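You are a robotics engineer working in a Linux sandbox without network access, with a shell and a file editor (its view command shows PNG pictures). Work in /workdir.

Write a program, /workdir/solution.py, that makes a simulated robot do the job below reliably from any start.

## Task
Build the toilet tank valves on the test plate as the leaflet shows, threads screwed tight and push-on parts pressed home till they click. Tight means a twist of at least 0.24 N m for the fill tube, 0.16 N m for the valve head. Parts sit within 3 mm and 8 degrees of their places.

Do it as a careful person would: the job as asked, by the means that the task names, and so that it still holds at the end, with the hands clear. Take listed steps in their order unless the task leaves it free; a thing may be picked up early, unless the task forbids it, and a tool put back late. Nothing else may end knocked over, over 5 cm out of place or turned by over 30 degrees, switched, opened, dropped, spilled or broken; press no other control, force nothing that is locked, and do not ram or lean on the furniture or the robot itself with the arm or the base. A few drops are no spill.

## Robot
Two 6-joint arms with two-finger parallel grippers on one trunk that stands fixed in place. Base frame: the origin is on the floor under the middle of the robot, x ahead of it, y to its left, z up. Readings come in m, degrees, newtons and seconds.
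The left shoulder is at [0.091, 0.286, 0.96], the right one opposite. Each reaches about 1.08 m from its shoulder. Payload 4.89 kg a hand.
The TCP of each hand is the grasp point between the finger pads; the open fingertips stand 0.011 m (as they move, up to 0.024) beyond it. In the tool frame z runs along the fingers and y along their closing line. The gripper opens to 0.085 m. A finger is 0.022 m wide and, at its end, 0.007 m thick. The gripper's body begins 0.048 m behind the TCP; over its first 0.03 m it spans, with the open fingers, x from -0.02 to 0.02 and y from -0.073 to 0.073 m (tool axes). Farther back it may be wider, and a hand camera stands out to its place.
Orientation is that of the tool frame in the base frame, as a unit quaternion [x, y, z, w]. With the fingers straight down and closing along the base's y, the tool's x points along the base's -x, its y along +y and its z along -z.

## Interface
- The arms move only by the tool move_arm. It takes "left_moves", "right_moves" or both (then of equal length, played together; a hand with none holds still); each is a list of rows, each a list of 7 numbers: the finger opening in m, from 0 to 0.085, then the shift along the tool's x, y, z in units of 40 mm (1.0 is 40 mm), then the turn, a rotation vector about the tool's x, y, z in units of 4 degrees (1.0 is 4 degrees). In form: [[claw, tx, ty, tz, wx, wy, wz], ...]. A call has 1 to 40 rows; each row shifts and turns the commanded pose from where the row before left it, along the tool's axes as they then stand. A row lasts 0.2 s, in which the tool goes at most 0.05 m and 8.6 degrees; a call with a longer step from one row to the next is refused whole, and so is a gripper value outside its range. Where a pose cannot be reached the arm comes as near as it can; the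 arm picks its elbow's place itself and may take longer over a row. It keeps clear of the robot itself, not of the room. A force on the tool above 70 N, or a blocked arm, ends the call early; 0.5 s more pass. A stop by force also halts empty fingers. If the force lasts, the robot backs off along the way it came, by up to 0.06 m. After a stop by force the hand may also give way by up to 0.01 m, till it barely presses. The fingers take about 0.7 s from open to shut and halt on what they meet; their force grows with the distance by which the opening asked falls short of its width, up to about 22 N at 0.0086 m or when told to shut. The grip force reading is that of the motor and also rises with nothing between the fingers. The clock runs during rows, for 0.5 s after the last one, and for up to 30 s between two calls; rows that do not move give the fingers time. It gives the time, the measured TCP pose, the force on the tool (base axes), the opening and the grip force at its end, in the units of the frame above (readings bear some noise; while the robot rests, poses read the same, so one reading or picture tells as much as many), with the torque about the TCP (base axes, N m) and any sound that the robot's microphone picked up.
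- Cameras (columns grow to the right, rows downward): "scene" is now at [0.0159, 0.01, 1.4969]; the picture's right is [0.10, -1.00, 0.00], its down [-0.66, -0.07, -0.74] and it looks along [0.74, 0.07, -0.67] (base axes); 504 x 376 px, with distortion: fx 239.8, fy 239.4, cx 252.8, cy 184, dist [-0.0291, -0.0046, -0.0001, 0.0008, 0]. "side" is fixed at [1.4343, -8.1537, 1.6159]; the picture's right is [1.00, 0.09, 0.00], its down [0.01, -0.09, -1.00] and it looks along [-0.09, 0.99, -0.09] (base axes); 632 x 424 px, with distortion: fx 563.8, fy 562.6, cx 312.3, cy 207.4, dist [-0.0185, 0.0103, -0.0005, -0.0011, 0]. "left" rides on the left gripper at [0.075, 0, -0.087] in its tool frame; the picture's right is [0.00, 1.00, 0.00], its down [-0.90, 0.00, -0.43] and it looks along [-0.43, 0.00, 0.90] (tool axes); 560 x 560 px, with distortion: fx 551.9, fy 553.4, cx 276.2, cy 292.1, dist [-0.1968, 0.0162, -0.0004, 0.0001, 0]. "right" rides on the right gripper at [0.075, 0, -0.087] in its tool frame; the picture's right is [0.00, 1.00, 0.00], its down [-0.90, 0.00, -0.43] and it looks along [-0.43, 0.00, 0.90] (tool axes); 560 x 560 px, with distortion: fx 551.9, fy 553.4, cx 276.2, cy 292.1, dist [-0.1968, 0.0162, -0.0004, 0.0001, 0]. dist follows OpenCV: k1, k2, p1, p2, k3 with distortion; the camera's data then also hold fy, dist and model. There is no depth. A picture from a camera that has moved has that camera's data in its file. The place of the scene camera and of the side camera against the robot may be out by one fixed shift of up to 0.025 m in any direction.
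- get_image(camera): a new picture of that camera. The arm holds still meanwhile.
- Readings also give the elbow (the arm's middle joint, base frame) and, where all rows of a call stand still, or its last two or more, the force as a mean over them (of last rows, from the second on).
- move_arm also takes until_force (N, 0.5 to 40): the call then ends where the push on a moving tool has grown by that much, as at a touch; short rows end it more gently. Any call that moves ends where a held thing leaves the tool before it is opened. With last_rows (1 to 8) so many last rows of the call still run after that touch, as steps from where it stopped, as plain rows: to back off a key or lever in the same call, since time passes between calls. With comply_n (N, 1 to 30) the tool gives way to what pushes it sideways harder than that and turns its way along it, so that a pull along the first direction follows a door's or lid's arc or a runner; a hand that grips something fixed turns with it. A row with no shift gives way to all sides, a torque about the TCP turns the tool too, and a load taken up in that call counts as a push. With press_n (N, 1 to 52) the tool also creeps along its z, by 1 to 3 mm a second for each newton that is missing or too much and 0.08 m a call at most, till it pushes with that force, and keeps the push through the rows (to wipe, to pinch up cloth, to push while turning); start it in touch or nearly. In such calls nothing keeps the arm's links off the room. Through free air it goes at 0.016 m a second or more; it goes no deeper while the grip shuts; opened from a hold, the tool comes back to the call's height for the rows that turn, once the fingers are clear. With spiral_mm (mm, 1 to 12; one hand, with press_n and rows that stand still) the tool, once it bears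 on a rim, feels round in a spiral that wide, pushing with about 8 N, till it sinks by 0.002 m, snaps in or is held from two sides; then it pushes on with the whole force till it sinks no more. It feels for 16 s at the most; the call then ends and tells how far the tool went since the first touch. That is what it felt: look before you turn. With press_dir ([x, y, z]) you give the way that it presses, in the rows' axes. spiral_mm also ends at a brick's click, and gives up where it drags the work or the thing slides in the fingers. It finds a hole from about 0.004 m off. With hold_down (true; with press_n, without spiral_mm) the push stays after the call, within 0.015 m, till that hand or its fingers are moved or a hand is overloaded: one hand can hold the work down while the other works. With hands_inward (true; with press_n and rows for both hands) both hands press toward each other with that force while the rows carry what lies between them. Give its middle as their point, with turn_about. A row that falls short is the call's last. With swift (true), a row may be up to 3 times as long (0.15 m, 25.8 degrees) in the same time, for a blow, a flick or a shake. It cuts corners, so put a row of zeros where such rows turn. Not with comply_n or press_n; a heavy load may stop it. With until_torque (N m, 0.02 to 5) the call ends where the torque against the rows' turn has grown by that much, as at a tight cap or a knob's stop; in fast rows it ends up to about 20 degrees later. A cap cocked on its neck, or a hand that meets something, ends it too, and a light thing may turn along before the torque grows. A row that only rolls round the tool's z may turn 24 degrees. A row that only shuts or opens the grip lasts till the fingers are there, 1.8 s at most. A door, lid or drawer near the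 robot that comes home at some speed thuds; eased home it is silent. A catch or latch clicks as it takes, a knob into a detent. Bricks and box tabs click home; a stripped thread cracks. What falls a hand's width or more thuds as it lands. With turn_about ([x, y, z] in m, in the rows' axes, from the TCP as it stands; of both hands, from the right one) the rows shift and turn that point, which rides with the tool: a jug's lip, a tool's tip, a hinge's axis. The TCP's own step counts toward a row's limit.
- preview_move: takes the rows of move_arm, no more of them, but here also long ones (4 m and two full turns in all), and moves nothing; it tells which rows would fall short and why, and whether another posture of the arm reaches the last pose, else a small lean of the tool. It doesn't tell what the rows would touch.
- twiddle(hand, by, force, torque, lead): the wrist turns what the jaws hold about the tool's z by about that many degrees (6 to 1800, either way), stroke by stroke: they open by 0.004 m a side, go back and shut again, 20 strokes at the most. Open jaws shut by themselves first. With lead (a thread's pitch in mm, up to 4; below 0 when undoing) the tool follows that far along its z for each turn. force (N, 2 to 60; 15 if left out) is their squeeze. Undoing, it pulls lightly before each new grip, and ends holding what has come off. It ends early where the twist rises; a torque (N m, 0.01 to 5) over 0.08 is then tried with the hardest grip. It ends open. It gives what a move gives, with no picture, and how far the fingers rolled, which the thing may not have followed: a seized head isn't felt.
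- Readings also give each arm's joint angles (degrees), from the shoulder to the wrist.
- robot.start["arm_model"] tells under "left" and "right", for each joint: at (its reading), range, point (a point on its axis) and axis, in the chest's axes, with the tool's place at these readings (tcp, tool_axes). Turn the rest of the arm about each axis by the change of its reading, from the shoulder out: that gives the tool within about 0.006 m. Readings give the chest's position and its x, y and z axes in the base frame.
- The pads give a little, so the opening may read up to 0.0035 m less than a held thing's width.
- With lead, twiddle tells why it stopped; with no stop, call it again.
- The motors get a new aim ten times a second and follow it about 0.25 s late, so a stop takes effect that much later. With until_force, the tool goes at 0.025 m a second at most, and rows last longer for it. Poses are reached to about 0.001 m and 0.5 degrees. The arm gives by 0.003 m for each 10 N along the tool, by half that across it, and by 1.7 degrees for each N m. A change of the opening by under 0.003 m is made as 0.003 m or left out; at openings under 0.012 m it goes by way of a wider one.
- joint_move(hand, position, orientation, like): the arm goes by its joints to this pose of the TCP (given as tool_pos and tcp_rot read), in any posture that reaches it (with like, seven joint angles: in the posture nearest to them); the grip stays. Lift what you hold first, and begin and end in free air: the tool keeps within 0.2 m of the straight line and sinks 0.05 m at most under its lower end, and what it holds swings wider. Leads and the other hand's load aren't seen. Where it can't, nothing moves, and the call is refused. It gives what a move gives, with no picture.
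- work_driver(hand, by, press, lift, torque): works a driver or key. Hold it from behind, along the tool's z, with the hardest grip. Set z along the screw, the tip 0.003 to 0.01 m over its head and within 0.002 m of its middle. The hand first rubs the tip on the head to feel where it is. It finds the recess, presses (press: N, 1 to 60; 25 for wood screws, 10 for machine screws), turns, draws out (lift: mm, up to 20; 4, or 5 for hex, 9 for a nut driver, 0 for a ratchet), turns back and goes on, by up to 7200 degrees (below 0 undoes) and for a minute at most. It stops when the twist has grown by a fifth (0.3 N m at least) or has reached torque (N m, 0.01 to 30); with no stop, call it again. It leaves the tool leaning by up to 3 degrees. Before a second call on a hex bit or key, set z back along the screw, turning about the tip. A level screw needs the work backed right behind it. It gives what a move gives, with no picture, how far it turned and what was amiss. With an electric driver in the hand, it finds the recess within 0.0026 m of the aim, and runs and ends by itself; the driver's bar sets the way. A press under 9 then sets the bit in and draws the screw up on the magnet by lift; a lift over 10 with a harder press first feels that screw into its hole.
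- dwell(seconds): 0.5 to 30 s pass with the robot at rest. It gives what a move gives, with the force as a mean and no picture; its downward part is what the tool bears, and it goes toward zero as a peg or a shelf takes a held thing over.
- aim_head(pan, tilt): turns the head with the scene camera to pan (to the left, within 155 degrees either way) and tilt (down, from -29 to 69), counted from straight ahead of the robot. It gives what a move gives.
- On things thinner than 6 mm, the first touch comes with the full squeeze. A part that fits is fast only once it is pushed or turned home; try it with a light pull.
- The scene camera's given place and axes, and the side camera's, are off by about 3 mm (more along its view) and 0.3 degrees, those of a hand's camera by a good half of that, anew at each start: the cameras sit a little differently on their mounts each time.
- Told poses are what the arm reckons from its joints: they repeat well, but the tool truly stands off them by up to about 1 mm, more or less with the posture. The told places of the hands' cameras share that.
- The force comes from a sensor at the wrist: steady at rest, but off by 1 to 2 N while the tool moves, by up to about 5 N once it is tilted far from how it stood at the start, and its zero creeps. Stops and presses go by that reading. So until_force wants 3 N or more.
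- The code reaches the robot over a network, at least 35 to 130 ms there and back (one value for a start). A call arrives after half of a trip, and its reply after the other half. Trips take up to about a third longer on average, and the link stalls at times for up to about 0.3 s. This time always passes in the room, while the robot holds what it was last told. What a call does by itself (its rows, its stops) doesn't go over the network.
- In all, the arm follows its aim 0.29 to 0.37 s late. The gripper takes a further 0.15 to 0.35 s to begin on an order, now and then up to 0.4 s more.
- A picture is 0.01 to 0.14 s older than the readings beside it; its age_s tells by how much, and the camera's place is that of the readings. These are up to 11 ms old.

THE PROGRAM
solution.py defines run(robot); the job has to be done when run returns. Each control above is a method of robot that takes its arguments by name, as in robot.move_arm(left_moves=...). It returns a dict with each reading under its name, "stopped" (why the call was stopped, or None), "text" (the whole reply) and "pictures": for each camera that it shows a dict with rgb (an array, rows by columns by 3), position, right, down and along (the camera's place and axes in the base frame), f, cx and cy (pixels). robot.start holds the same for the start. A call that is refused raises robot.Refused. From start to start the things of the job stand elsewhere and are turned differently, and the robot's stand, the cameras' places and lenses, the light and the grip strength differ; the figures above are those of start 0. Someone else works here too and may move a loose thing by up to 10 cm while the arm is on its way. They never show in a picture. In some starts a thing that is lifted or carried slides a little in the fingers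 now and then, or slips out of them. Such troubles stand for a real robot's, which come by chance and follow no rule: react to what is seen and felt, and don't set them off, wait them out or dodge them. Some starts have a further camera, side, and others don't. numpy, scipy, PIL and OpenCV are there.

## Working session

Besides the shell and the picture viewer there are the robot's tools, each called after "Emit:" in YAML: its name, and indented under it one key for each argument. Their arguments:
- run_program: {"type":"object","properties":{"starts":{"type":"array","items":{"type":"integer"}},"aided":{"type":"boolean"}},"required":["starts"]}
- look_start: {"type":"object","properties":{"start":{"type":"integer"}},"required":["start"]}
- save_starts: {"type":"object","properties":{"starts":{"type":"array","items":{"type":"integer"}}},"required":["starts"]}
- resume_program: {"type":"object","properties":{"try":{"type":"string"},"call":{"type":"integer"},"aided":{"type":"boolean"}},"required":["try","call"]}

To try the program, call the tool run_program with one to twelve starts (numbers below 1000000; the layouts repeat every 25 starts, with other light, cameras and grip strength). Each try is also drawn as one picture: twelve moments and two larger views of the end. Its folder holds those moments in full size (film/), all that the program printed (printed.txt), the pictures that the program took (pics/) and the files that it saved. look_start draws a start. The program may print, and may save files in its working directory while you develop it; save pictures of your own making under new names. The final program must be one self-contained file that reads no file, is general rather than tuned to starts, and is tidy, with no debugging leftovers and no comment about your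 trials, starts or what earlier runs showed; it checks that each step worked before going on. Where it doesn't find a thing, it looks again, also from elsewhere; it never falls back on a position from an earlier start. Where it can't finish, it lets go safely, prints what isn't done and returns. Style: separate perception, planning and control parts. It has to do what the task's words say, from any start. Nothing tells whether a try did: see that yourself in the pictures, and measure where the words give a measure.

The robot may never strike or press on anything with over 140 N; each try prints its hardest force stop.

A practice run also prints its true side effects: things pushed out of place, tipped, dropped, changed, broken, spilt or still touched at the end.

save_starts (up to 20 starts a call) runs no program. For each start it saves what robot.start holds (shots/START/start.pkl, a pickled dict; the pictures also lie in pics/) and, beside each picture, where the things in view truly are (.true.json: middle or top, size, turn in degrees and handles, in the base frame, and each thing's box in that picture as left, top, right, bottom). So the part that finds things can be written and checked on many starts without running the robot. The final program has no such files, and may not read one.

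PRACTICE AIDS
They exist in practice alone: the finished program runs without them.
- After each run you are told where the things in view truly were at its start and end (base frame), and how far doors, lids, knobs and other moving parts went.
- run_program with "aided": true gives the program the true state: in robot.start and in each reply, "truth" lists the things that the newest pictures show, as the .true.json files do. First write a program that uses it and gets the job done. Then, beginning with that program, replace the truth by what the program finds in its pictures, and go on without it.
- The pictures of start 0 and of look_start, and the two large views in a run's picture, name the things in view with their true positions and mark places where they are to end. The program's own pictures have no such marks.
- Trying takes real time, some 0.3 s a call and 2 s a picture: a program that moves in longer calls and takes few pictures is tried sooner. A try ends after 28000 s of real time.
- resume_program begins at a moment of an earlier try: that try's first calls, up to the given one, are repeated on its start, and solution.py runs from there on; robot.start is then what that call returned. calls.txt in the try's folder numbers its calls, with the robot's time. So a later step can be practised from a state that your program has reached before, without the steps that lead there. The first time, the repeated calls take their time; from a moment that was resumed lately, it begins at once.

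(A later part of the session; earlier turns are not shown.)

```bash
cd /workdir && sed -n 340,672p src/20_perception.py
```

```text
        found.append(Sighting(Pose(middles[0] - solid.height / 2 * axes[0], axes[0]), scores[0]))
        apart = (np.linalg.norm(middles - middles[0], axis=1) > 0.012) | (axes @ axes[0] < 0.9)
        middles, axes, scores = middles[apart], axes[apart], scores[apart]
    return found


def refine(part, pose, views, cover=(), freedom=None):
    """A part's pose, fitted to views, with its score; by default the part rests on what it stands or lies on."""
    sideways, vertical, tilt = freedom or (STANDING if abs(pose.axis[2]) > 0.999 else LEANING)
    middle, hinges = part.middle(pose), facing_axes(pose.axis, UP)[:, :2]

    def posed(values):
        axis = rotation(hinges @ values[3:]) @ pose.axis
        return Pose(middle + values[:3] - part.height / 2 * axis, axis)

    values, support = align(lambda values: [(view, view.camera, part.solid, posed(values)) for view in views],
                            (sideways, sideways, vertical, tilt, tilt), cover=cover)
    return Sighting(posed(values), support * coloured(part, posed(values), views, cover))


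def coloured(part, pose, views, cover=()):
    """The share of a part's skin that has its colour in views; small if little of it is in sight."""
    matches, total = [np.zeros(0)], 0
    for view in views:
        skin = seen_outline(view, part.solid, pose)[2]
        shown = skin[view.sees(skin) & ~covered(skin, view.camera.origin, cover)]
        matches.append(view.read(view.tint(part.colour), view.project(shown)))
        total = max(total, len(skin))
    matches = np.concatenate(matches)
    return min(matches.sum() / max(0.8 * len(matches), 0.4 * total, 1), 1.0)


def glimpses(part, view, floor, tilt, inside):
    """Rough sightings of a part that rests on a level at a tilt; `inside` tells which places may be."""
    height, long = floor + part.solid.clearance(tilt), part.height > 2 * part.radius
    axes = tilted(tilt, 4 if long else 12)
    if view.camera.origin[2] < height + 0.05:
        return []
    small = view.reduced((view.camera.origin[2] - height) / max(-view.camera.axes[2, 2], 0.5))
    middles = small.ground(height)
    if long and len(axes) > 1:
        middles = middles[small.read(small.tint(part.colour), small.project(middles)) > 0.5]
    middles = middles[inside(middles)]
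    edge_on = abs(unit(middles - view.camera.origin) @ axes.T) < 0.35
    where, how = np.nonzero(~(edge_on & (part.height < 1.4 * part.radius)))     # a disc would then match any stripe
    return likeliest(small, part.solid, part.colour, middles[where], axes[how], 2)


def find_plate(view):
    """The plate's frame and its score: first its big round seat, at any height, then the other stations."""
    seat, best = STATION_SOLID["flush"], (None, 0.0)
    rough = []
    for depth in 0.18 * 1.08 ** np.arange(18):
        small = view.reduced(depth)
        middles = small.ground(view.camera.origin[2] - depth)
        rough += likeliest(small, seat, None, middles, np.tile(UP, (len(middles), 1)), 2)
    for sighting in sorted(rough, key=lambda sighting: -sighting.score)[:5]:
        values, _ = align(lambda values: [(view, view.camera, seat, Pose(sighting.pose.base + values))], [0.02] * 3)
        centre, headings = sighting.pose.base + values, np.arange(0.0, 360, 1.5)
        along, upright = level(headings + 90), np.tile(UP, (len(headings), 1))
        scores = sum(rate(view.reduced(0.25), solid, None,
                          centre + solid.height / 2 * UP + along * (STATION_Y[name] - STATION_Y["flush"]),
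                          upright, 50, 0) for name, solid in STATION_SOLID.items())
        heading = headings[scores.argmax()]
        plate = fixture(centre - STATION_Y["flush"] * level(heading + 90), heading)
        values, _ = align(lambda values: stations_in([view], moved_plate(plate, values)), [0.01] * 3 + [0.05])
        plate = moved_plate(plate, values)
        supports = sorted(align(lambda _: [item], [1e-6], (0.001,))[1] for item in stations_in([view], plate))
        best = max(best, (plate, supports[1] * plated(view, plate)), key=lambda choice: choice[1])
    return best


def plated(view, plate):
    """How far the place of a plate's top is without the bench's colour (0 to 1)."""
    x, y = np.meshgrid(np.linspace(-0.85, 0.85, 7) * PLATE_HALF[0], np.linspace(-0.9, 0.9, 15) * PLATE_HALF[1])
    points = plate.outer(np.stack([x.ravel(), y.ravel(), np.zeros(x.size)], -1))
    return min(view.read(view.tint("not teal"), view.project(points)).sum() / (0.8 * view.sees(points).sum() + 1), 1)


def moved_plate(plate, values):
    return Frame(plate.origin + values[:3], rotation(values[3] * UP) @ plate.axes)


def stations_in(views, plate, mount=None):
    return [(view, view.camera if mount is None else view.told.compose(mount), solid, World(plate).station(name))
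            for view in views for name, solid in STATION_SOLID.items()]


def calibrate(views, plate):
    """From one camera's views of the bare plate: the plate's frame, that camera's mount, and how well they fit."""
    def mount(values):
        return Frame(values[4:7], rotation(values[7:]))

    values, support = align(lambda values: stations_in(views, moved_plate(plate, values), mount(values)),
                            [0.005] * 3 + [0.03] + [0.002] * 3 + [0.004] * 3,
                            (0.006, 0.004, 0.003, 0.002, 0.001, 0.0006, 0.0006))
    return moved_plate(plate, values), mount(values), support


def leaflet_face(frames, across, up):
    """Points of the leaflet's face, for rows of its frame's origin and heading."""
    lean = np.radians(LEAFLET_LEAN)
    back = level(frames[:, 3]) * np.sin(lean) + UP * np.cos(lean)
    return frames[:, None, :3] + across[:, None] * level(frames[:, 3] + 90)[:, None] + up[:, None] * back[:, None]


def find_leaflet(views, plate):
    """The leaflet's frame, if it is seen: its borders are edges with paper inside them and the bench outside."""
    half = LEAFLET_SIZE[0] / 2
    border = np.concatenate([np.linspace(-half, half, 14)[1:-1], np.repeat([-half, half], 3)
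                             + 1j * np.tile([0.02, 0.05, 0.08], 2)])
    inwards = np.concatenate([np.full(12, 1j), np.repeat([1, -1], 3)])

    def scores(places):
        frames = np.column_stack([plate.outer(places[:, :3]), places[:, 3] + heading_of(plate.axes[:, 0])])
        total = 0
        for view in (view.reduced(0.15) for view in views):
            on, inside, outside, along, face = (
                view.project(leaflet_face(frames, spots.real, spots.imag))
                for spots in (border + by * inwards for by in (0, 0.01, -0.01, 1e-4j, 0.05)))
            edge = -(view.read(view.edges, on) * np.conj(along - on) / (along - on + 1e-12)).real
            merit = 0.5 * edge + view.read(view.printed, inside) - view.read(view.printed, outside) - 0.25
            total = total + ((merit * view.read(view.free, inside) * view.read(view.free, outside)).sum(1)
                             + view.read(view.printed - 0.7 * view.free, face).sum(1))
        return total

    def grid(*ranges):
        return np.stack(np.meshgrid(*ranges), -1).reshape(-1, 4)

    places = grid(np.arange(0.10, 0.45, 0.012), np.arange(-0.5, 0.5, 0.016), -PLATE_HEIGHT, np.arange(-24, 25, 4))
    places = places[np.argsort(-np.concatenate([scores(some) for some in np.array_split(places, 8)]))[:20]]
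    places = (places[:, None] + grid((-0.006, 0, 0.006), (-0.008, 0, 0.008), 0, (-2, 0, 2))).reshape(-1, 4)
    rated = scores(places)
    best = places[rated.argmax()]
    return fixture(plate.outer(best[:3]), best[3] + heading_of(plate.axes[:, 0])) if rated.max() > 4 else None


def behind_leaflet(points, eye, leaflet):
    """Which points the leaflet hides from an eye."""
    if leaflet is None:
        return np.zeros(len(points), bool)
    face = leaflet.compose(Frame(np.zeros(3), rotation([0, np.radians(LEAFLET_LEAN), 0])))
    points, eye = face.inner(points), face.inner(eye)
    on = eye + (points - eye) * (eye[0] / (eye[0] - points[:, :1] - 1e-9))
    return (points[:, 0] > 0.003) & (abs(on[:, 1]) < LEAFLET_SIZE[0] / 2 + 0.01) & (on[:, 2] < LEAFLET_SIZE[1])


def others(world, part):
    """All round things on the bench but one part, as (solid, pose)."""
    return ([(other.solid, pose) for other, pose in world.poses.items() if other is not part]
            + [(solid, world.station(name)) for name, solid in STATION_SOLID.items()])


def showing(views, part, pose, count=3):
    """The few views that show the most of a part at a pose."""
    def size(view):
        skin = seen_outline(view, part.solid, pose)[2]
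        share = view.sees(skin).mean() if len(skin) else 0.0
        return (share > 0.45) * share / np.linalg.norm(pose.base - view.camera.origin)

    sizes = np.array([size(view) for view in views])
    return [views[i] for i in np.argsort(-sizes)[:count] if sizes[i] > 0]


def judge(part, pose, views, world, freedom=None):
    """A sighting near a pose, with the other things in the way; it counts for less where it would overlap them."""
    cover = others(world, part)
    sighting = refine(part, pose, views, cover, freedom)
    points = part.surface(sighting.pose)
    if not world.on_seat(part, sighting.pose) and (
            any(behind_leaflet(points, view.camera.origin, world.leaflet).mean() > 0.3 for view in views)
            or any(solid.engulfs((points - at.base) @ turn_between(UP, at.axis), 0.004).any() for solid, at in cover)):
        sighting.score *= 0.5
    return sighting


def ranked(part, poses, views, world, freedom=None):
    """Sightings near the first few poses, best first, each from the views that show it."""
    return best_first(judge(part, pose, showing(views, part, pose), world, freedom)
                      for pose in poses[:6]) or [Sighting(None, 0.0)]


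def levels(world):
    """What a part may rest on, bench and plate first: heights, each with a test of which points lie over it."""
    def over_bench(points):
        x, y, _ = world.plate.inner(points).T
        return (x > BENCH_X[0]) & (x < REACH_X) & (y > BENCH_Y[0]) & (y < BENCH_Y[1]) & (world.beside_plate(points) > 0)

    def over_disc(centre, radius):
        return lambda points: np.linalg.norm((points - centre)[:, :2], axis=1) < radius

    built = [(solid, world.station(name)) for name, solid in STATION_SOLID.items()]
    built += [(part.solid, world.place_of(part)) for part in world.fitted]
    tops = [(pose.at(height)[2], over_disc(pose.base, radius))
            for solid, pose in built for radius, height in solid.tops]
    return [(world.bench_z, over_bench), (world.plate.origin[2], lambda points: world.beside_plate(points) < 0), *tops]


def search(part, view, world, anyhow=False):
    """Where in a view a loose part may be, best first: as it is laid out, or `anyhow`, as it may have fallen."""
    def propped(points):
        gaps_to = [np.linalg.norm(points - pose.at(solid.height / 2), axis=1) - solid.reach
                   for solid, pose in others(world, part)]
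        return np.min([world.beside_plate(points), *gaps_to], 0) < part.solid.reach

    def resting(tilts, floors, leaning=False):
        rough = [sighting for tilt in tilts for floor, over in floors for sighting in glimpses(
            part, view, floor, tilt, lambda points: (over(points) & (not leaning or propped(points))
                                                     & ~behind_leaflet(points, view.camera.origin, world.leaflet)))]
        return [judge(part, sighting.pose, [view], world, ASKEW if leaning else None)
                for sighting in best_first(rough)[:8]]

    floors = levels(world)
    found = resting([part.solid.tilt(part.laid_out)], [(world.bench_z + RACK_HEIGHT * part.racked, floors[0][1])])
    if anyhow:
        ways = ("upright", "lying") if part.reversible else ("upright", "lying", "inverted")
        found += resting(map(part.solid.tilt, ways), floors)
        if not any(sighting.score > CERTAIN for sighting in found):
            tilts = (66, 78, 102, 114) if part.slender else (22, 45, 68, 112, 135, 158)
            found += resting([tilt for tilt in tilts if tilt < 90 or not part.reversible], floors[:2], leaning=True)
    return best_first(found)


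def best_first(sightings):
    """Sightings by their scores, without those that repeat a better one."""
    kept = []
    for sighting in sorted(sightings, key=lambda sighting: -sighting.score):
        if not any(sighting.pose.matches(other.pose, 0.002) for other in kept):
            kept.append(sighting)
    return kept


def poses_of(sightings):
    return [sighting.pose for sighting in sightings]


def chart(views, world):
    """Enters the parts that views show into the world, and gives likely poses of the other ones."""
    candidates = {part: best_first(sighting for view in views for sighting in search(part, view, world))
                  for part in LEAFLET_ORDER}
    hunches = {}
    for part in sorted(candidates, key=lambda part: -max((seen.score for seen in candidates[part]), default=0)):
        found = ranked(part, poses_of(candidates[part]), views, world)
        if found[0].score > SEEN:
            world.poses[part] = found[0].pose
        else:
            hunches[part] = [sighting.pose for sighting in found if sighting.score > HUNCH]
    return hunches


def find_rack(world):
    """The rack's frame, from the two parts that stand on its pegs."""
    if POST in world.poses and OVERFLOW in world.poses:
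        post, along = world.poses[POST].base, world.poses[POST].base - world.poses[OVERFLOW].base
        if abs(np.linalg.norm(along) + PEG_Y[0]) < 0.01:
            return fixture((*post[:2], world.bench_z), heading_of(along) - 90)
    return None


def locate(part, guess, views, world):
    """The best sighting of a loose part in close views: at a guessed pose, or wherever the last view shows it."""
    fallen = part in world.fallen
    best = max(ranked(part, [guess] + poses_of(search(part, views[-1], world, fallen)), views, world),
               key=lambda sighting: sighting.score + 0.15 * sighting.pose.matches(guess, 0.006))
    if fallen and not part.reversible:
        best = ranked(part, [best.pose, Pose(best.pose.at(part.height), -best.pose.axis)], views, world)[0]
    if len(views) > 1 and (fallen or best.score < CLEAR):
        askew = ranked(part, [best.pose], views, world, ASKEW)[0]
        if askew.score > best.score + 0.08:
            best = askew
    return best


def notice(view, world):
    """Corrects the places of the loose parts that a view clearly shows to have been moved."""
    for part, pose in list(world.poses.items()):
        if part in world.fitted or part in world.fallen:
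            continue
        sighting = ranked(part, [pose], [view], world)[0]
        if sighting.score < CLEAR:
            sighting = next((other for other in search(part, view, world)[:1] if other.score > sighting.score + 0.2),
                            sighting)
        if sighting.score > CLEAR and 0.003 < part.apart(sighting.pose, pose) < 0.2:
            world.poses[part] = sighting.pose


def seated_pose(part, views, world):
    """The pose of a part on its station, at whatever height it has come to rest, with its score."""
    place = world.place_of(part)
    best = Sighting(place, 0.0)
    for rise in np.arange(0, part.entry - part.home + 0.003, 0.004):
        sighting = refine(part, place.raised(rise), views, others(world, part), SEATED)
        if sighting.score > best.score + 0.05:
            best = sighting
        if best.score > CERTAIN:
            break
    return best


def held_pose(part, hold, view):
    """A held part's pose in the tool's frame, with its score: near the one it had, or slid from there."""
    tool, pivot = view.tool, np.array([0, 0, fingertip(view.opening) - 0.006])

    def fit(slide, tilt, slack):
        def posed(values):
            turn = rotation([0, values[3] + tilt, 0])
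            return Pose(pivot + turn @ (hold.base - pivot) + values[:3] + slide * UP, turn @ hold.axis)

        def camera(values):
            """A squashed part looks as a round one would through a camera that is stretched."""
            squash = tool.axes @ np.diag(1 + values[4] + np.array([values[5], values[6], 0])) @ tool.axes.T
            middle = tool.outer(posed(values).at(part.height / 2))
            return Frame(middle + np.linalg.solve(squash, view.camera.origin - middle), squash @ view.camera.axes)

        give = 0.03 if part.soft else 1e-6
        values, support = align(lambda values: [(view, camera(values), part.solid, tool.carry(posed(values)))],
                                (0.001, 0.001, slack, 0.015, 0.015, give, give), (0.003, 0.002, 0.001, 0.0006, 0.0004))
        return Sighting(posed(values * (1, 0.3, 1, 1, 1, 1, 1)), support)

    best = fit(0, 0, 0.001)
    if best.score < CLEAR or np.linalg.norm(best.pose.base - hold.base) > 0.002:
        tilts = (0, 0.08, -0.08, 0.16, -0.16) if best.score < SEEN else (0,)
        slid = max((fit(slide, tilt, 0.005) for slide in (0, 0.005, -0.005, 0.01, -0.01) for tilt in tilts),
                   key=lambda sighting: sighting.score - 8 * np.linalg.norm(sighting.pose.base - hold.base))
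        if slid.score > best.score - 0.05 and np.linalg.norm(slid.pose.base - hold.base) > 0.0025:
            best = slid
    if best.score < SEEN:
        swung = max((fit(0, tilt, 0.005) for tilt in np.arange(-1.2, 1.21, 0.08)), key=lambda sighting: sighting.score)
        if swung.score > SEEN + 0.1:
            best = swung
    return best
```

```bash
cd /workdir && cat src/30_planning.py
```

```text
# ======================================================================================
# Planning
# ======================================================================================

ROW_SHIFT, ROW_TURN = 0.036, 7.5
SLACKS = (0.016, 0.010, 0.006)      # how much wider than a part the fingers open, from roomy to cramped places
TIGHT_GAP = 0.0035                  # least room around the hand at a roomy place
TRAVEL_GAP = 0.022                  # room to keep while it travels
CRUISE = 0.135                      # with the TCP this high over the bench, the fingers clear all loose parts


def tool_axes(heading, tilt):
    """Fingers down, closing across the heading, tilted towards it; the camera trails behind."""
    heading, tilt = np.broadcast_arrays(np.asarray(heading, float), np.radians(tilt))
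    z = level(heading) * np.sin(tilt)[..., None] - UP * np.cos(tilt)[..., None]
    y = level(heading + 90)
    return np.stack([np.cross(y, z), y, z], -1)


class Kinematics:
    """One arm in closed form, elbow up. The left arm is worked out as a mirrored right one."""
    LEAST_BEND = 11.0
    WRIST_RANGE = 171.0

    def __init__(self, start, side):
        model = start["arm_model"][side]
        joints, axes = np.array(model["point"]), np.array(model["axis"])
        self.mirror = np.diag([1.0, -1.0 if side == "left" else 1.0, 1.0])
        self.base = self.mirror @ (joints[0] + start["chest position"])

        def apart(a, b, axis):
            return float(np.linalg.norm(np.cross(b - a, axis)))

        self.upper = apart(joints[1], joints[3], axes[1])
        self.fore = apart(joints[3], joints[4], axes[1])
        self.offset = abs((joints[5] - joints[0]) @ axes[1])
        self.wrist = abs((joints[6] - joints[5]) @ axes[5])
        self.hand = abs((model["tcp"] - joints[5]) @ axes[6])
        self.span = np.sqrt(self.upper ** 2 + self.fore ** 2
                            + 2 * self.upper * self.fore * np.cos(np.radians(self.LEAST_BEND)))

    @property
    def shoulder(self):
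        return self.mirror @ self.base

    def _wrist(self, origin, axes):
        axes = self.mirror @ axes @ self.mirror
        centre = origin @ self.mirror - self.base - self.hand * axes[..., 2]
        distance = np.maximum(np.hypot(centre[..., 0], centre[..., 1]), self.offset)
        swing = heading_of(centre) - np.degrees(np.arcsin(self.offset / distance))
        link = unit(np.cross(axes[..., 2], level(swing + 90)))
        root = centre - self.wrist * link
        return axes, swing, link, (root * level(swing)).sum(-1), root[..., 2]

    def joints(self, origin, axes):
        """Swing, shoulder, elbow, wrist pitch, wrist yaw and roll for tool poses, and which are usable."""
        axes, swing, link, out, up = self._wrist(origin, axes)
        cosine = (out ** 2 + up ** 2 - self.upper ** 2 - self.fore ** 2) / (2 * self.upper * self.fore)
        elbow = np.arccos(np.clip(cosine, -1, 1))
        shoulder = np.arctan2(out, up) - np.arctan2(self.fore * np.sin(elbow),
                                                    self.upper + self.fore * np.cos(elbow))
        pitch = np.arctan2(-link[..., 2], (link * level(swing)).sum(-1))
        yaw = np.arccos(np.clip(-(axes[..., 2] * level(swing + 90)).sum(-1), -1, 1))
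        roll = np.arctan2((axes[..., 1] * link).sum(-1), -(axes[..., 0] * link).sum(-1))
        q = np.concatenate([swing[..., None], np.degrees(np.stack([shoulder, elbow, pitch, yaw, roll], -1))], -1)
        usable = ((q[..., 2] > self.LEAST_BEND - 0.5) & (q[..., 2] < 140) & (abs(q[..., 3]) < 88)
                  & (abs(q[..., 4] - 90) < 62) & (abs(q[..., 5]) < self.WRIST_RANGE))
        return q, usable

    def _chain(self, q):
        out, across = level(q[..., 0]), level(q[..., 0] + 90)
        shoulder, elbow, pitch = (np.radians(q[..., i, None]) for i in (1, 2, 3))
        bend = self.base + self.upper * (out * np.sin(shoulder) + UP * np.cos(shoulder))
        end = bend + self.fore * (out * np.sin(shoulder + elbow) + UP * np.cos(shoulder + elbow))
        return bend, end, across, out * np.cos(pitch) - UP * np.sin(pitch)

    def tool(self, q):
        """The tool's origins and axes for joint angles."""
        _, end, across, link = self._chain(q)
        yaw, roll = np.radians(q[..., 4, None]), np.radians(q[..., 5, None])
        z = np.cross(across, link) * np.sin(yaw) - across * np.cos(yaw)
        x = np.cross(link, z) * np.sin(roll) - link * np.cos(roll)
        origin = end + self.offset * across + self.wrist * link + self.hand * z
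        return origin @ self.mirror, self.mirror @ np.stack([x, np.cross(z, x), z], -1) @ self.mirror

    def spheres(self, q):
        """Centres and radii of spheres that cover the forearm and the wrist."""
        bend, end, across, link = self._chain(q)
        centres = [bend + (end - bend) * share for share in np.linspace(0, 1, 9)]
        centres += [end + across * by for by in (-0.02, 0.045, 0.09)]
        centres += [end + across * self.offset + link * by for by in (-0.02, 0.02, 0.06)]
        return np.stack(centres, -2) @ self.mirror, np.array([0.064] + [0.046] * (len(centres) - 1))

    def within_reach(self, tool):
        """The tool pose, drawn in towards the shoulder as far as it has to be."""
        for _ in range(3):
            _, swing, _, out, up = self._wrist(tool.origin, tool.axes)
            excess = out - np.sqrt(max((self.span - 0.001) ** 2 - up ** 2, 0.01))
            if excess <= 0:
                break
            tool = tool.shifted(-excess * level(swing) @ self.mirror)
        return tool


def hand_spheres(opening):
    """Rows of x, y, z, radius (tool frame) for the finger ends, and for the rest of the hand."""
    inner, end = opening / 2, fingertip(opening)
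    knee = -0.072 - 0.014 * (opening / WIDEST) ** 2
    fingers, body = [], [(0.080, 0, -0.0955, 0.021), (0.055, 0, -0.110, 0.009)]
    for y in (-1, 1):
        fingers += [(x, y * (inner + 0.0035), end - 0.004, 0.004) for x in (-0.0075, 0, 0.0075)]
        for x in (-1, 1):
            fingers += [(x * 0.005, y * (inner + 0.0068), end - back, 0.0068) for back in (0.012, 0.023, 0.034)]
            body += [(x * 0.005, y * (inner + out), end - 0.046, 0.0095) for out in (0.010, 0.023)]
            body += [(x * 0.011, y * (inner + 0.021) / 2, (end - 0.121) / 2, 0.007),
                     (x * 0.010, y * 0.010, -0.058, 0.011), (-0.043, y * 0.008, -0.0985 + x * 0.009, 0.015)]
        body += [(0, y * ((1 - share) * (inner + 0.025) + share * 0.063),
                  (1 - share) * (end - 0.048) + share * knee, 0.009) for share in (0.33, 0.67, 1)]
        body.append((0, y * 0.022, -0.080, 0.021))
    body += [(*(0.028 * level(heading)[:2]), -0.107, 0.011) for heading in np.arange(0.0, 360, 40)]
    body += [(0, 0, -back, 0.041) for back in (0.135, 0.16, 0.185, 0.21, 0.24, 0.27)]
    return np.array(fingers), np.array(body)


def part_spheres(part, pose):
    """Rows of x, y, z, radius that outline a part."""
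    return np.pad(part.surface(pose), ((0, 0), (0, 1)), constant_values=0.002)


def prism(centre, top, radius=0.0, half=(0.0, 0.0), along=(1.0, 0.0)):
    """An obstacle that stands on the floor: a rectangle, widened by a radius, up to a height."""
    return (centre[0], centre[1], along[0], along[1], half[0], half[1], radius, top)


def solid_prisms(solid, pose):
    if abs(pose.axis[2]) > 0.9:
        return [prism(pose.at(high), max(pose.at(low)[2], pose.at(high)[2]), radius)
                for radius, low, high in solid.sections]
    return [prism(pose.at((low + high) / 2), max(pose.at(low)[2], pose.at(high)[2]) + radius,
                  half=((high - low) / 2, radius), along=unit(pose.axis[:2])) for radius, low, high in solid.sections]


def obstacles(world):
    """All that a hand may hit, as lists of prisms by name."""
    def box(frame, at, half):
        centre = frame.outer(at)
        return prism(centre, centre[2], half=half, along=frame.axes[:2, 0])

    found = {"bench": [box(world.plate, [np.mean(BENCH_X), 0, -PLATE_HEIGHT], (np.ptp(BENCH_X) / 2, 1.5))],
             "plate": [box(world.plate, [0, 0, 0], PLATE_HALF),
                       box(world.plate, [0, 0, 0.005 - PLATE_HEIGHT], FLANGE_HALF)]}
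    for name, solid in STATION_SOLID.items():
        found[name] = solid_prisms(solid, world.station(name))
    if world.calibrated:
        found["wall"] = [box(world.plate, [0, WALL_Y + 0.5, 1.0], (2.0, 0.5))]
    if world.rack is not None:
        found["rack"] = [box(world.rack, [0, 0, RACK_HEIGHT], RACK_HALF)]
        for y in PEG_Y:
            found["rack"] += solid_prisms(PEG, Pose(world.rack.outer([0, y, RACK_HEIGHT])))
    if world.leaflet is not None:
        slope = LEAFLET_SIZE[1] * np.array([np.sin(np.radians(LEAFLET_LEAN)), 0, np.cos(np.radians(LEAFLET_LEAN))])
        found["leaflet"] = [box(world.leaflet, [share * slope[0] + 0.1, 0, (share + 0.2) * slope[2]],
                                (0.1, LEAFLET_SIZE[0] / 2)) for share in np.arange(0, 0.9, 0.2)]
    if not world.surveyed:
        found["unknown"] = [box(world.plate, [np.mean(BENCH_X), 0, 0.13], (np.ptp(BENCH_X) / 2, 1.5)),
                            box(world.plate, [0.4, 0, 0.25], (0.25, 1.5))]
    for part, pose in world.poses.items():
        found[part.name] = solid_prisms(part.solid, pose)
    return found


def prism_table(named, without=()):
    return np.array([row for name, rows in named.items() if name not in without for row in rows])


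def gaps(centres, radii, table):
    """The least distance between each set of spheres (last but one axis) and the prisms."""
    least = np.full(centres.shape[:-1], np.inf)
    for x, y, cos, sin, half_x, half_y, radius, top in table:
        dx, dy = centres[..., 0] - x, centres[..., 1] - y
        beside = np.hypot(np.maximum(abs(dx * cos + dy * sin) - half_x, 0),
                          np.maximum(abs(dy * cos - dx * sin) - half_y, 0)) - radius
        least = np.minimum(least, np.hypot(np.maximum(beside, 0), np.maximum(centres[..., 2] - top, 0)))
    return (least - radii).min(-1)


@dataclass(frozen=True)
class Grasp:
    """The point of a part's axis at this height lies at x across the pads, depth from their end."""
    tilt: float
    height: float
    across: float
    depth: float
    cost: float

    def hold(self, part):
        """The part's pose in the tool's frame."""
        axis = UP @ tool_axes(0, self.tilt)
        return Pose(np.array([self.across, 0, fingertip(part.width) - self.depth]) - self.height * axis, axis)


def grasps(part, way, fitting=True):
    """Ways to take a part by its sides as it rests; for `fitting`, the fingers stay clear of its seat."""
    tall = part.band[0] > 0.02
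    if way == "inverted":
        return [Grasp(grasp.tilt + 180, part.height - grasp.height, grasp.across, grasp.depth, 0.0)
                for grasp in grasps(part, "upright", False)]
    if tall and way == "upright":
        return [Grasp(tilt, height, 0.0, 0.012, abs(tilt) / 60 + 0.1 * (height != part.band[1]))
                for tilt in (0, 5, -5, *range(10, 61, 10), *range(-10, -61, -10), 45, -45) for height in part.band]
    if tall:
        heights = part.band if fitting or not part.slender else np.arange(0.035, part.height - 0.012, 0.015)
        pads = ((0.0, 0.006, 0.0), (0.0, 0.003, 1.0), (0.005, 0.002, 1.2), (-0.005, 0.002, 1.2))
        return [Grasp(tilt, height, across, depth, cost + (abs(tilt) / 60 + 0.1 * (height != part.band[1]) if fitting
                                                           else 10 * abs(height - part.height / 2)))
                for tilt in range(-110, 111, 10) for height in heights for across, depth, cost in pads]
    found = [Grasp(tilt, np.mean(part.band), 0.0, 0.006, 0.0) for tilt in (-90, 90) if way == "lying" and not fitting]
    for tilt in (0, 4, -4, 8, -8, 13, -13, 20, -20, 27, -27, -35, -42, -50, -58):
        across = 0.006 * np.clip(tilt / 20, -1, 1)
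        height = part.sunk * fitting + 0.0015 + (PAD_HALF - abs(across)) * np.sin(np.radians(abs(tilt)))
        if part.band[1] - height > 0.0034:
            found.append(Grasp(tilt, height, across, 0.0, abs(tilt) / 30))
    return found


def open_width(part, slack=SLACKS[0]):
    return min(part.width + slack, WIDEST)


def tool_for(hold, pose, near):
    """The tool pose that puts a held part at a pose, with its axes as close to `near` as can be."""
    axes = turn_between(near @ hold.axis, pose.axis) @ near
    return Frame(pose.base - axes @ hold.base, axes)


@dataclass
class Transfer:
    """One carry: which hand takes the part how, with what opening and axes, and to which spot (None: its place)."""
    side: str
    grasp: Grasp
    opening: float
    axes: np.ndarray
    spot: Pose
    cost: float


class Planner:
    """Chooses grasps, viewpoints and paths that the arms reach and that touch nothing."""
    HEADINGS = np.arange(0.0, 360, 6)
    SWING_ASIDE = {"left": 27, "right": 50}     # for an arm at rest; the left one has a wall beside it

    def __init__(self, start):
        self.arms = {side: Kinematics(start, side) for side in SIDES}
        self.world = None
        between = np.mean([start[side + "_tool_pos"] for side in SIDES], 0)
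        self.ahead = 0.82 * level(heading_of(between)) + (between[2] - 0.3) * UP

    def search_targets(self):
        """Where to look for the plate: below and beyond the hands as they began, then farther and farther off."""
        return [self.ahead[2] * UP + reach * level(heading_of(self.ahead) + aside) for reach, aside in (
            (0.82, 0), (0.82, -15), (0.82, 15), (0.65, 0), (1.0, 0), (0.75, -32), (0.75, 28), (0.6, -20), (0.6, 20))]

    def survey_targets(self):
        """Points of the bench whose pictures together cover it."""
        return [self.world.plate.outer([x, y, -PLATE_HEIGHT]) for y in (0.40, 0.04, -0.32) for x in (-0.09, 0.15)]

    def room(self, side, origins, axes, opening, beside=(), load=None):
        """Joint angles of tool poses and the room around the arm; negative where it can't go.

        The finger ends may come close to the obstacles named in `beside`.
        """
        arm = self.arms[side]
        q, usable = arm.joints(origins, axes)
        room = np.where(usable, 1.0, -1.0)
        if usable.any():
            named = dict(obstacles(self.world) if self.world else {}, arm=[self._resting_arm(SIDES[side == "left"])])
            fingers, body = hand_spheres(opening)
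            if load is not None:
                fingers = np.concatenate([fingers, load])

            def placed(spheres):
                return origins[usable][:, None] + spheres[:, :3] @ axes[usable].swapaxes(-1, -2)

            room[usable] = np.minimum.reduce([gaps(placed(fingers), fingers[:, 3], prism_table(named, beside)),
                                              gaps(placed(body), body[:, 3], prism_table(named)),
                                              gaps(*arm.spheres(q[usable]), prism_table(named))])
        return q, room

    def supports(self, part):
        """What the fingers come close to when they fit a part."""
        return ("plate", part.station, part.name,
                *(other.name for other in self.world.fitted if other.station == part.station))

    def handlings(self, side, part, pose, holds, rise, beside, slack=SLACKS[0]):
        """For each hold, the least cost of having the part at a pose and `rise` above, and the tool's axes."""
        arm = self.arms[side]
        spin = turn_between(UP, pose.axis) @ rotation(np.radians(self.HEADINGS)[:, None] * UP)
        axes = np.array([spin @ turn_between(tool_axes(0, 0) @ hold.axis, UP) @ tool_axes(0, 0) for hold in holds])
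        origins = pose.base - np.einsum("ghij,gj->ghi", axes, np.array([hold.base for hold in holds]))
        opening = open_width(part, slack)
        q_high, usable = arm.joints(origins + rise * UP, axes)
        corners = np.array([(x, y * (opening / 2 + 0.007), fingertip(part.width))
                            for x in (-PAD_HALF, PAD_HALF) for y in (-1, 1)])
        usable &= origins[..., 2] + (axes[..., 2, :] @ corners.T).min(-1) > self.world.bench_z + 0.0005
        usable &= abs(axes[..., 2, 1]) < 0.5
        q, room = np.zeros_like(q_high), np.zeros(usable.shape)
        q[usable], room[usable] = self.room(side, origins[usable], axes[usable], opening, ("bench", *beside))
        cost = (3 * np.clip(1 - room / 0.016, 0, 1) ** 2 + 0.8 * np.clip(1 - q_high[..., 2] / 28, 0, 1)
                + 0.15 * abs(q[..., 5]) / 180 + np.clip((abs(q[..., 5]) - 155) / 30, 0, 1) + 6 * abs(axes[..., 2, 1]))
        cost[room < TIGHT_GAP * slack / SLACKS[0]] = np.inf
        return cost.min(1), axes[np.arange(len(holds)), cost.argmin(1)]

    def takes(self, part, pose, holds, slack=SLACKS[0]):
        """For each hand, the handlings of a part at a pose."""
        beside = self.supports(part) if self.world.on_seat(part, pose) else (part.name,)
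        return {side: self.handlings(side, part, pose, holds, 0.025, beside, slack) for side in SIDES}

    def fits(self, part, holds, slack=SLACKS[0]):
        """For each hand, the handlings of a part at its place."""
        return {side: self.handlings(side, part, self.world.place_of(part), holds, part.entry - part.home + 0.008,
                                     self.supports(part), slack) for side in SIDES}

    def transfer(self, part, aside=False):
        """The next carry of a part: to its place if one grasp does that well, else or `aside` to a free spot."""
        choices = []
        for slack in SLACKS:
            choices.append(self._transfer(part, slack, aside))
            choices[-1].cost += 60 * (SLACKS[0] - slack)
            if choices[-1].cost < 4:
                break
        best = min(choices, key=lambda transfer: transfer.cost)
        return best if np.isfinite(best.cost) else None

    def hindrances(self, part):
        """The loose parts that stand close to a part, the nearest first."""
        world = self.world
        spheres = part_spheres(part, world.poses[part])
        apart = {other: gaps(spheres[:, :3], 0.0, solid_prisms(other.solid, pose))
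                 for other, pose in world.poses.items() if other not in (part, *world.fitted)}
        return sorted((other for other in apart if apart[other] < 0.05), key=apart.get)

    def _transfer(self, part, slack, aside):
        def holds(options):
            return [grasp.hold(part) for grasp in options]

        def cheapest(options, takes, puts, spot):
            costs = {side: takes[side][0] + puts[side][0] + [grasp.cost for grasp in options] for side in SIDES}
            side = min(SIDES, key=lambda side: costs[side].min())
            i = int(costs[side].argmin())
            return Transfer(side, options[i], open_width(part, slack), takes[side][1][i], spot, costs[side][i])

        @lru_cache(maxsize=None)
        def fitting(way):
            options = grasps(part, way)
            return options, self.fits(part, holds(options))

        def direct(start, slack=SLACKS[0]):
            options, fits = fitting(start.way)
            return cheapest(options, self.takes(part, start, holds(options), slack), fits, None)

        pose = self.world.poses[part]
        best = direct(pose, slack)
        if aside:
            best.cost = np.inf
        if best.cost < 2.5:
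            return best
        loose = grasps(part, pose.way, fitting=False)
        takes = self.takes(part, pose, holds(loose), slack)
        ways = ["upright"] if pose.way == "upright" else ["lying"] if part.slender else ["upright", "lying"]
        for spot in chain.from_iterable(self.free_spots(part, way, part.middle(pose)) for way in ways):
            handy = np.flatnonzero(np.isfinite(np.minimum(takes["left"][0], takes["right"][0])))
            if not len(handy):
                break
            options = [loose[i] for i in handy]
            relay = cheapest(options, {side: [rows[handy] for rows in takes[side]] for side in SIDES},
                             self.takes(part, spot, holds(options)), spot)
            relay.cost = 0.5 * relay.cost + 1.2 + 2 * part.apart(pose, spot)
            if relay.cost < best.cost:
                relay.cost += direct(spot).cost
                best = min(best, relay, key=lambda transfer: transfer.cost)
        return best

    def placing(self, side, part, hold, spot=None):
        """The tool's axes and the opening to let go with, for putting a held part at a spot or else at its place."""
        for slack in SLACKS:
            cost, axes = (self.takes(part, spot, [hold], slack) if spot else self.fits(part, [hold], slack))[side]
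            if np.isfinite(cost[0]):
                return axes[0], open_width(part, slack)
        raise OutOfReach("the hand has no room to put it there")

    def spare_spot(self, side, part, hold, near):
        """A free spot where a part can be put down as it is held."""
        for way in ("lying", "upright") if part.slender else ("upright", "lying", "inverted"):
            for spot in self.free_spots(part, way, near):
                if np.isfinite(self.takes(part, spot, [hold])[side][0][0]):
                    return spot
        raise OutOfReach("there is no room to put it down")

    def free_spots(self, part, way, near):
        """Roomy places on the bench, in easy reach and not far from a point, where a part can rest in a way."""
        world = self.world
        x, y = np.meshgrid(np.arange(BENCH_X[0] + 0.07, 0.0, 0.02), np.arange(-0.40, 0.50, 0.02))
        spots = world.plate.outer(np.stack([x.ravel(), y.ravel(), np.full(x.size, -PLATE_HEIGHT)], -1))
        far = np.sort([np.linalg.norm((spots - arm.shoulder)[:, :2], axis=1) for arm in self.arms.values()], 0)
        awkward = (np.maximum(far[0] - 0.8, 0) + 0.3 * np.maximum(far[1] - 0.85, 0)
                   + 0.2 * np.linalg.norm((spots - near)[:, :2], axis=1))
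        table = prism_table(obstacles(world), ("bench", part.name))
        height, found = part.solid.clearance(part.solid.tilt(way)), []
        for axis in tilted(part.solid.tilt(way), 45):
            points = spots[:, None] + np.linspace(-0.5, 0.5, 5)[:, None] * part.height * axis * (1, 1, 0)
            room = np.minimum(gaps(points, part.radius, table), world.plate.inner(points)[..., 0].min(1) - BENCH_X[0])
            score = np.where(room > 0.02, np.minimum(room, 0.06) - 0.3 * awkward, -np.inf)
            for _ in range(3 if way == "lying" else 8):
                best = spots[score.argmax()]
                if np.isfinite(score.max()):
                    found.append(Pose(best + height * UP - part.height / 2 * axis, axis))
                score[np.linalg.norm(spots - best, axis=1) < (0.2 if way == "lying" else 0.07)] = -np.inf
        return found

    def _climb(self, side, tool, height):
        steps = int(np.ceil(max(height - tool.origin[2], 0) / 0.02))
        return [tool] + [self.arms[side].within_reach(tool.shifted(UP * (height - tool.origin[2]) * i / steps))
                         for i in range(1, steps + 1)]

    def _swing(self, side, start, goal):
        arm = self.arms[side]
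        first, last = (arm.joints(tool.origin, tool.axes)[0] for tool in (start, goal))
        count = 2
        while True:
            origins, axes = arm.tool(np.linspace(first, last, count))
            turns = Rotation.from_matrix(axes[:-1].swapaxes(1, 2) @ axes[1:]).magnitude()
            excess = max(np.linalg.norm(np.diff(origins, axis=0), axis=1).max() / ROW_SHIFT,
                         np.degrees(turns.max()) / ROW_TURN)
            if excess <= 1:
                return [start] + [Frame(*pose) for pose in zip(origins[1:-1], axes[1:-1])] + [goal]
            count = max(count + 1, int(count * excess * 0.8))

    def _lowered(self, side, tools, floors, opening, load):
        """A stretch of a path, let down as far as there is room, without dips; its ends stay over their floors."""
        drops = np.arange(0, 0.3, 0.015)
        origins = np.array([tool.origin for tool in tools])[:, None] - drops[:, None] * UP
        axes = np.repeat([[tool.axes] for tool in tools], len(drops), 1)
        free = self.room(side, origins, axes, opening, load=load)[1] >= TRAVEL_GAP
        free[[0, -1]] &= origins[[0, -1], :, 2] >= np.array(floors)[:, None]
        drop = minimum_filter1d(drops[np.cumprod(free[:, 1:], 1).sum(1)], 3)
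        drop = np.maximum(np.minimum.accumulate(drop), np.minimum.accumulate(drop[::-1])[::-1])
        return [tool.shifted(-by * UP) for tool, by in zip(tools, drop)]

    def path(self, side, start, goal, opening, load=None):
        """Tool poses from start to goal: up and across by the joints, and the last stretch down.

        A load is carried as low as there is room; an empty hand stays over all loose parts.
        """
        def room(tools):
            origins, axes = np.array([tool.origin for tool in tools]), np.array([tool.axes for tool in tools])
            return self.room(side, origins, axes, opening, load=load)[1]

        ends = room([start, goal])
        cruise = -np.inf if self.world is None else self.world.bench_z + CRUISE
        low = max(min(start.origin[2], goal.origin[2]), cruise if load is None else -np.inf)
        best, best_shortfall = None, np.inf
        for height in (low, *np.arange(low + 0.04, 1.30, 0.04)):
            up, down = self._climb(side, start, height), self._climb(side, goal, height)
            across = self._swing(side, up[-1], down[-1])
            shortfall = max(TRAVEL_GAP - room(across[1:] if ends[0] < -0.5 else across).min(),
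                            *(5 * (min(TIGHT_GAP, end - 0.001) - room(leg).min())
                              for leg, end in zip((up, down), ends)))
            if shortfall < best_shortfall:
                best, best_shortfall = (up, across, down), shortfall
            if shortfall <= 0:
                break
        if best_shortfall > TRAVEL_GAP - TIGHT_GAP:
            raise OutOfReach("no free way for the %s hand" % side)
        up, across, down = best
        if load is not None:
            across = self._lowered(side, across, (start.origin[2], goal.origin[2]), opening, load)
        ascent = [tool for tool in up if tool.origin[2] < across[0].origin[2]]
        descent = [tool for tool in down[::-1] if tool.origin[2] < across[-1].origin[2]]
        high = sum(tool.origin[2] > max(cruise, goal.origin[2] + 0.05) for tool in descent)
        return (ascent + across)[1:] + descent[:high], descent[high:]

    def viewpoints(self, side, target, distance, pitch=25.0, ignore=()):
        """Costs, tool poses and lines of sight for looking at a point from about that far and that obliquely."""
        headings, pitches, distances = (grid.ravel() for grid in np.meshgrid(
            np.arange(0.0, 360, 12), np.arange(5.0, 56, 10), distance * np.array([0.85, 1.0, 1.2, 1.45])))
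        sights = tool_axes(headings, pitches)[..., 2]
        axes = tool_axes(headings, pitches - CAMERA_PITCH + 4)
        origins = target - distances[:, None] * sights - axes @ CAMERA_AT
        q, room = self.room(side, origins, axes, WIDEST)
        cost = (abs(pitches - pitch) / 25 + 3 * abs(np.log(distances / distance)) + abs(q[:, 5]) / 150
                + 0.5 * np.clip(1 - q[:, 2] / 35, 0, 1))
        if self.world is not None:
            rays = target - sights[:, None] * np.linspace(0.04, 0.25, 15)[:, None]
            clear = gaps(rays, 0.0, prism_table(obstacles(self.world), ("bench", "unknown", *ignore)))
            cost += 3 * np.clip(1 - clear / 0.03, 0, 1)
        cost[room < TRAVEL_GAP] = np.inf
        return cost, origins, axes, sights

    def viewpoint(self, target, distance, pitch=25.0, sides=SIDES, busy=None, unlike=(), ignore=()):
        """The hand and tool pose for a look; the `busy` hand is preferred, and sights `unlike` some."""
        choices = []
        for side in sides:
            cost, origins, axes, sights = self.viewpoints(side, target, distance, pitch, ignore)
            cost += 0.8 * (side != busy) + np.linalg.norm(target - self.arms[side].shoulder)
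            for sight in unlike:
                cost += 4 * np.clip(1 - np.linalg.norm(sights - sight, axis=1) / 0.6, 0, 1)
            i = int(cost.argmin())
            choices.append((cost[i], side, Frame(origins[i], axes[i])))
        cost, side, tool = min(choices, key=lambda choice: choice[0])
        if not np.isfinite(cost):
            raise OutOfReach("no hand can look there")
        return side, tool

    def resting(self, side):
        """Where a hand waits, high and out of the other's way."""
        arm = self.arms[side]
        swing = heading_of(arm.mirror @ (self.ahead - arm.shoulder)) - self.SWING_ASIDE[side]
        return Frame(*arm.tool(np.array([swing, -14.0, 102.0, 0.0, 90.0, 0.0])))

    def _resting_arm(self, side):
        shoulder, tool = self.arms[side].shoulder, self.resting(side).origin
        along = (tool - shoulder)[:2]
        return prism((shoulder + tool) / 2, 1.6, 0.09, (np.linalg.norm(along) / 2, 0.0), unit(along))

    def from_above(self, tips, opening):
        """The hand and the most upright tool pose that bring the fingertips to a point."""
        for lean in np.arange(0.0, 12.1, 0.5):
            for side in sorted(SIDES, key=lambda side: np.linalg.norm(tips - self.arms[side].shoulder)):
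                arm = self.arms[side]
                axes = tool_axes(heading_of(tips - arm.shoulder), lean)
                tool = Frame(tips - axes[:, 2] * fingertip(opening), axes)
                if arm.joints(tool.origin + 0.003 * UP, axes)[1]:
                    return side, tool
        raise OutOfReach("no hand reaches it from above")
```

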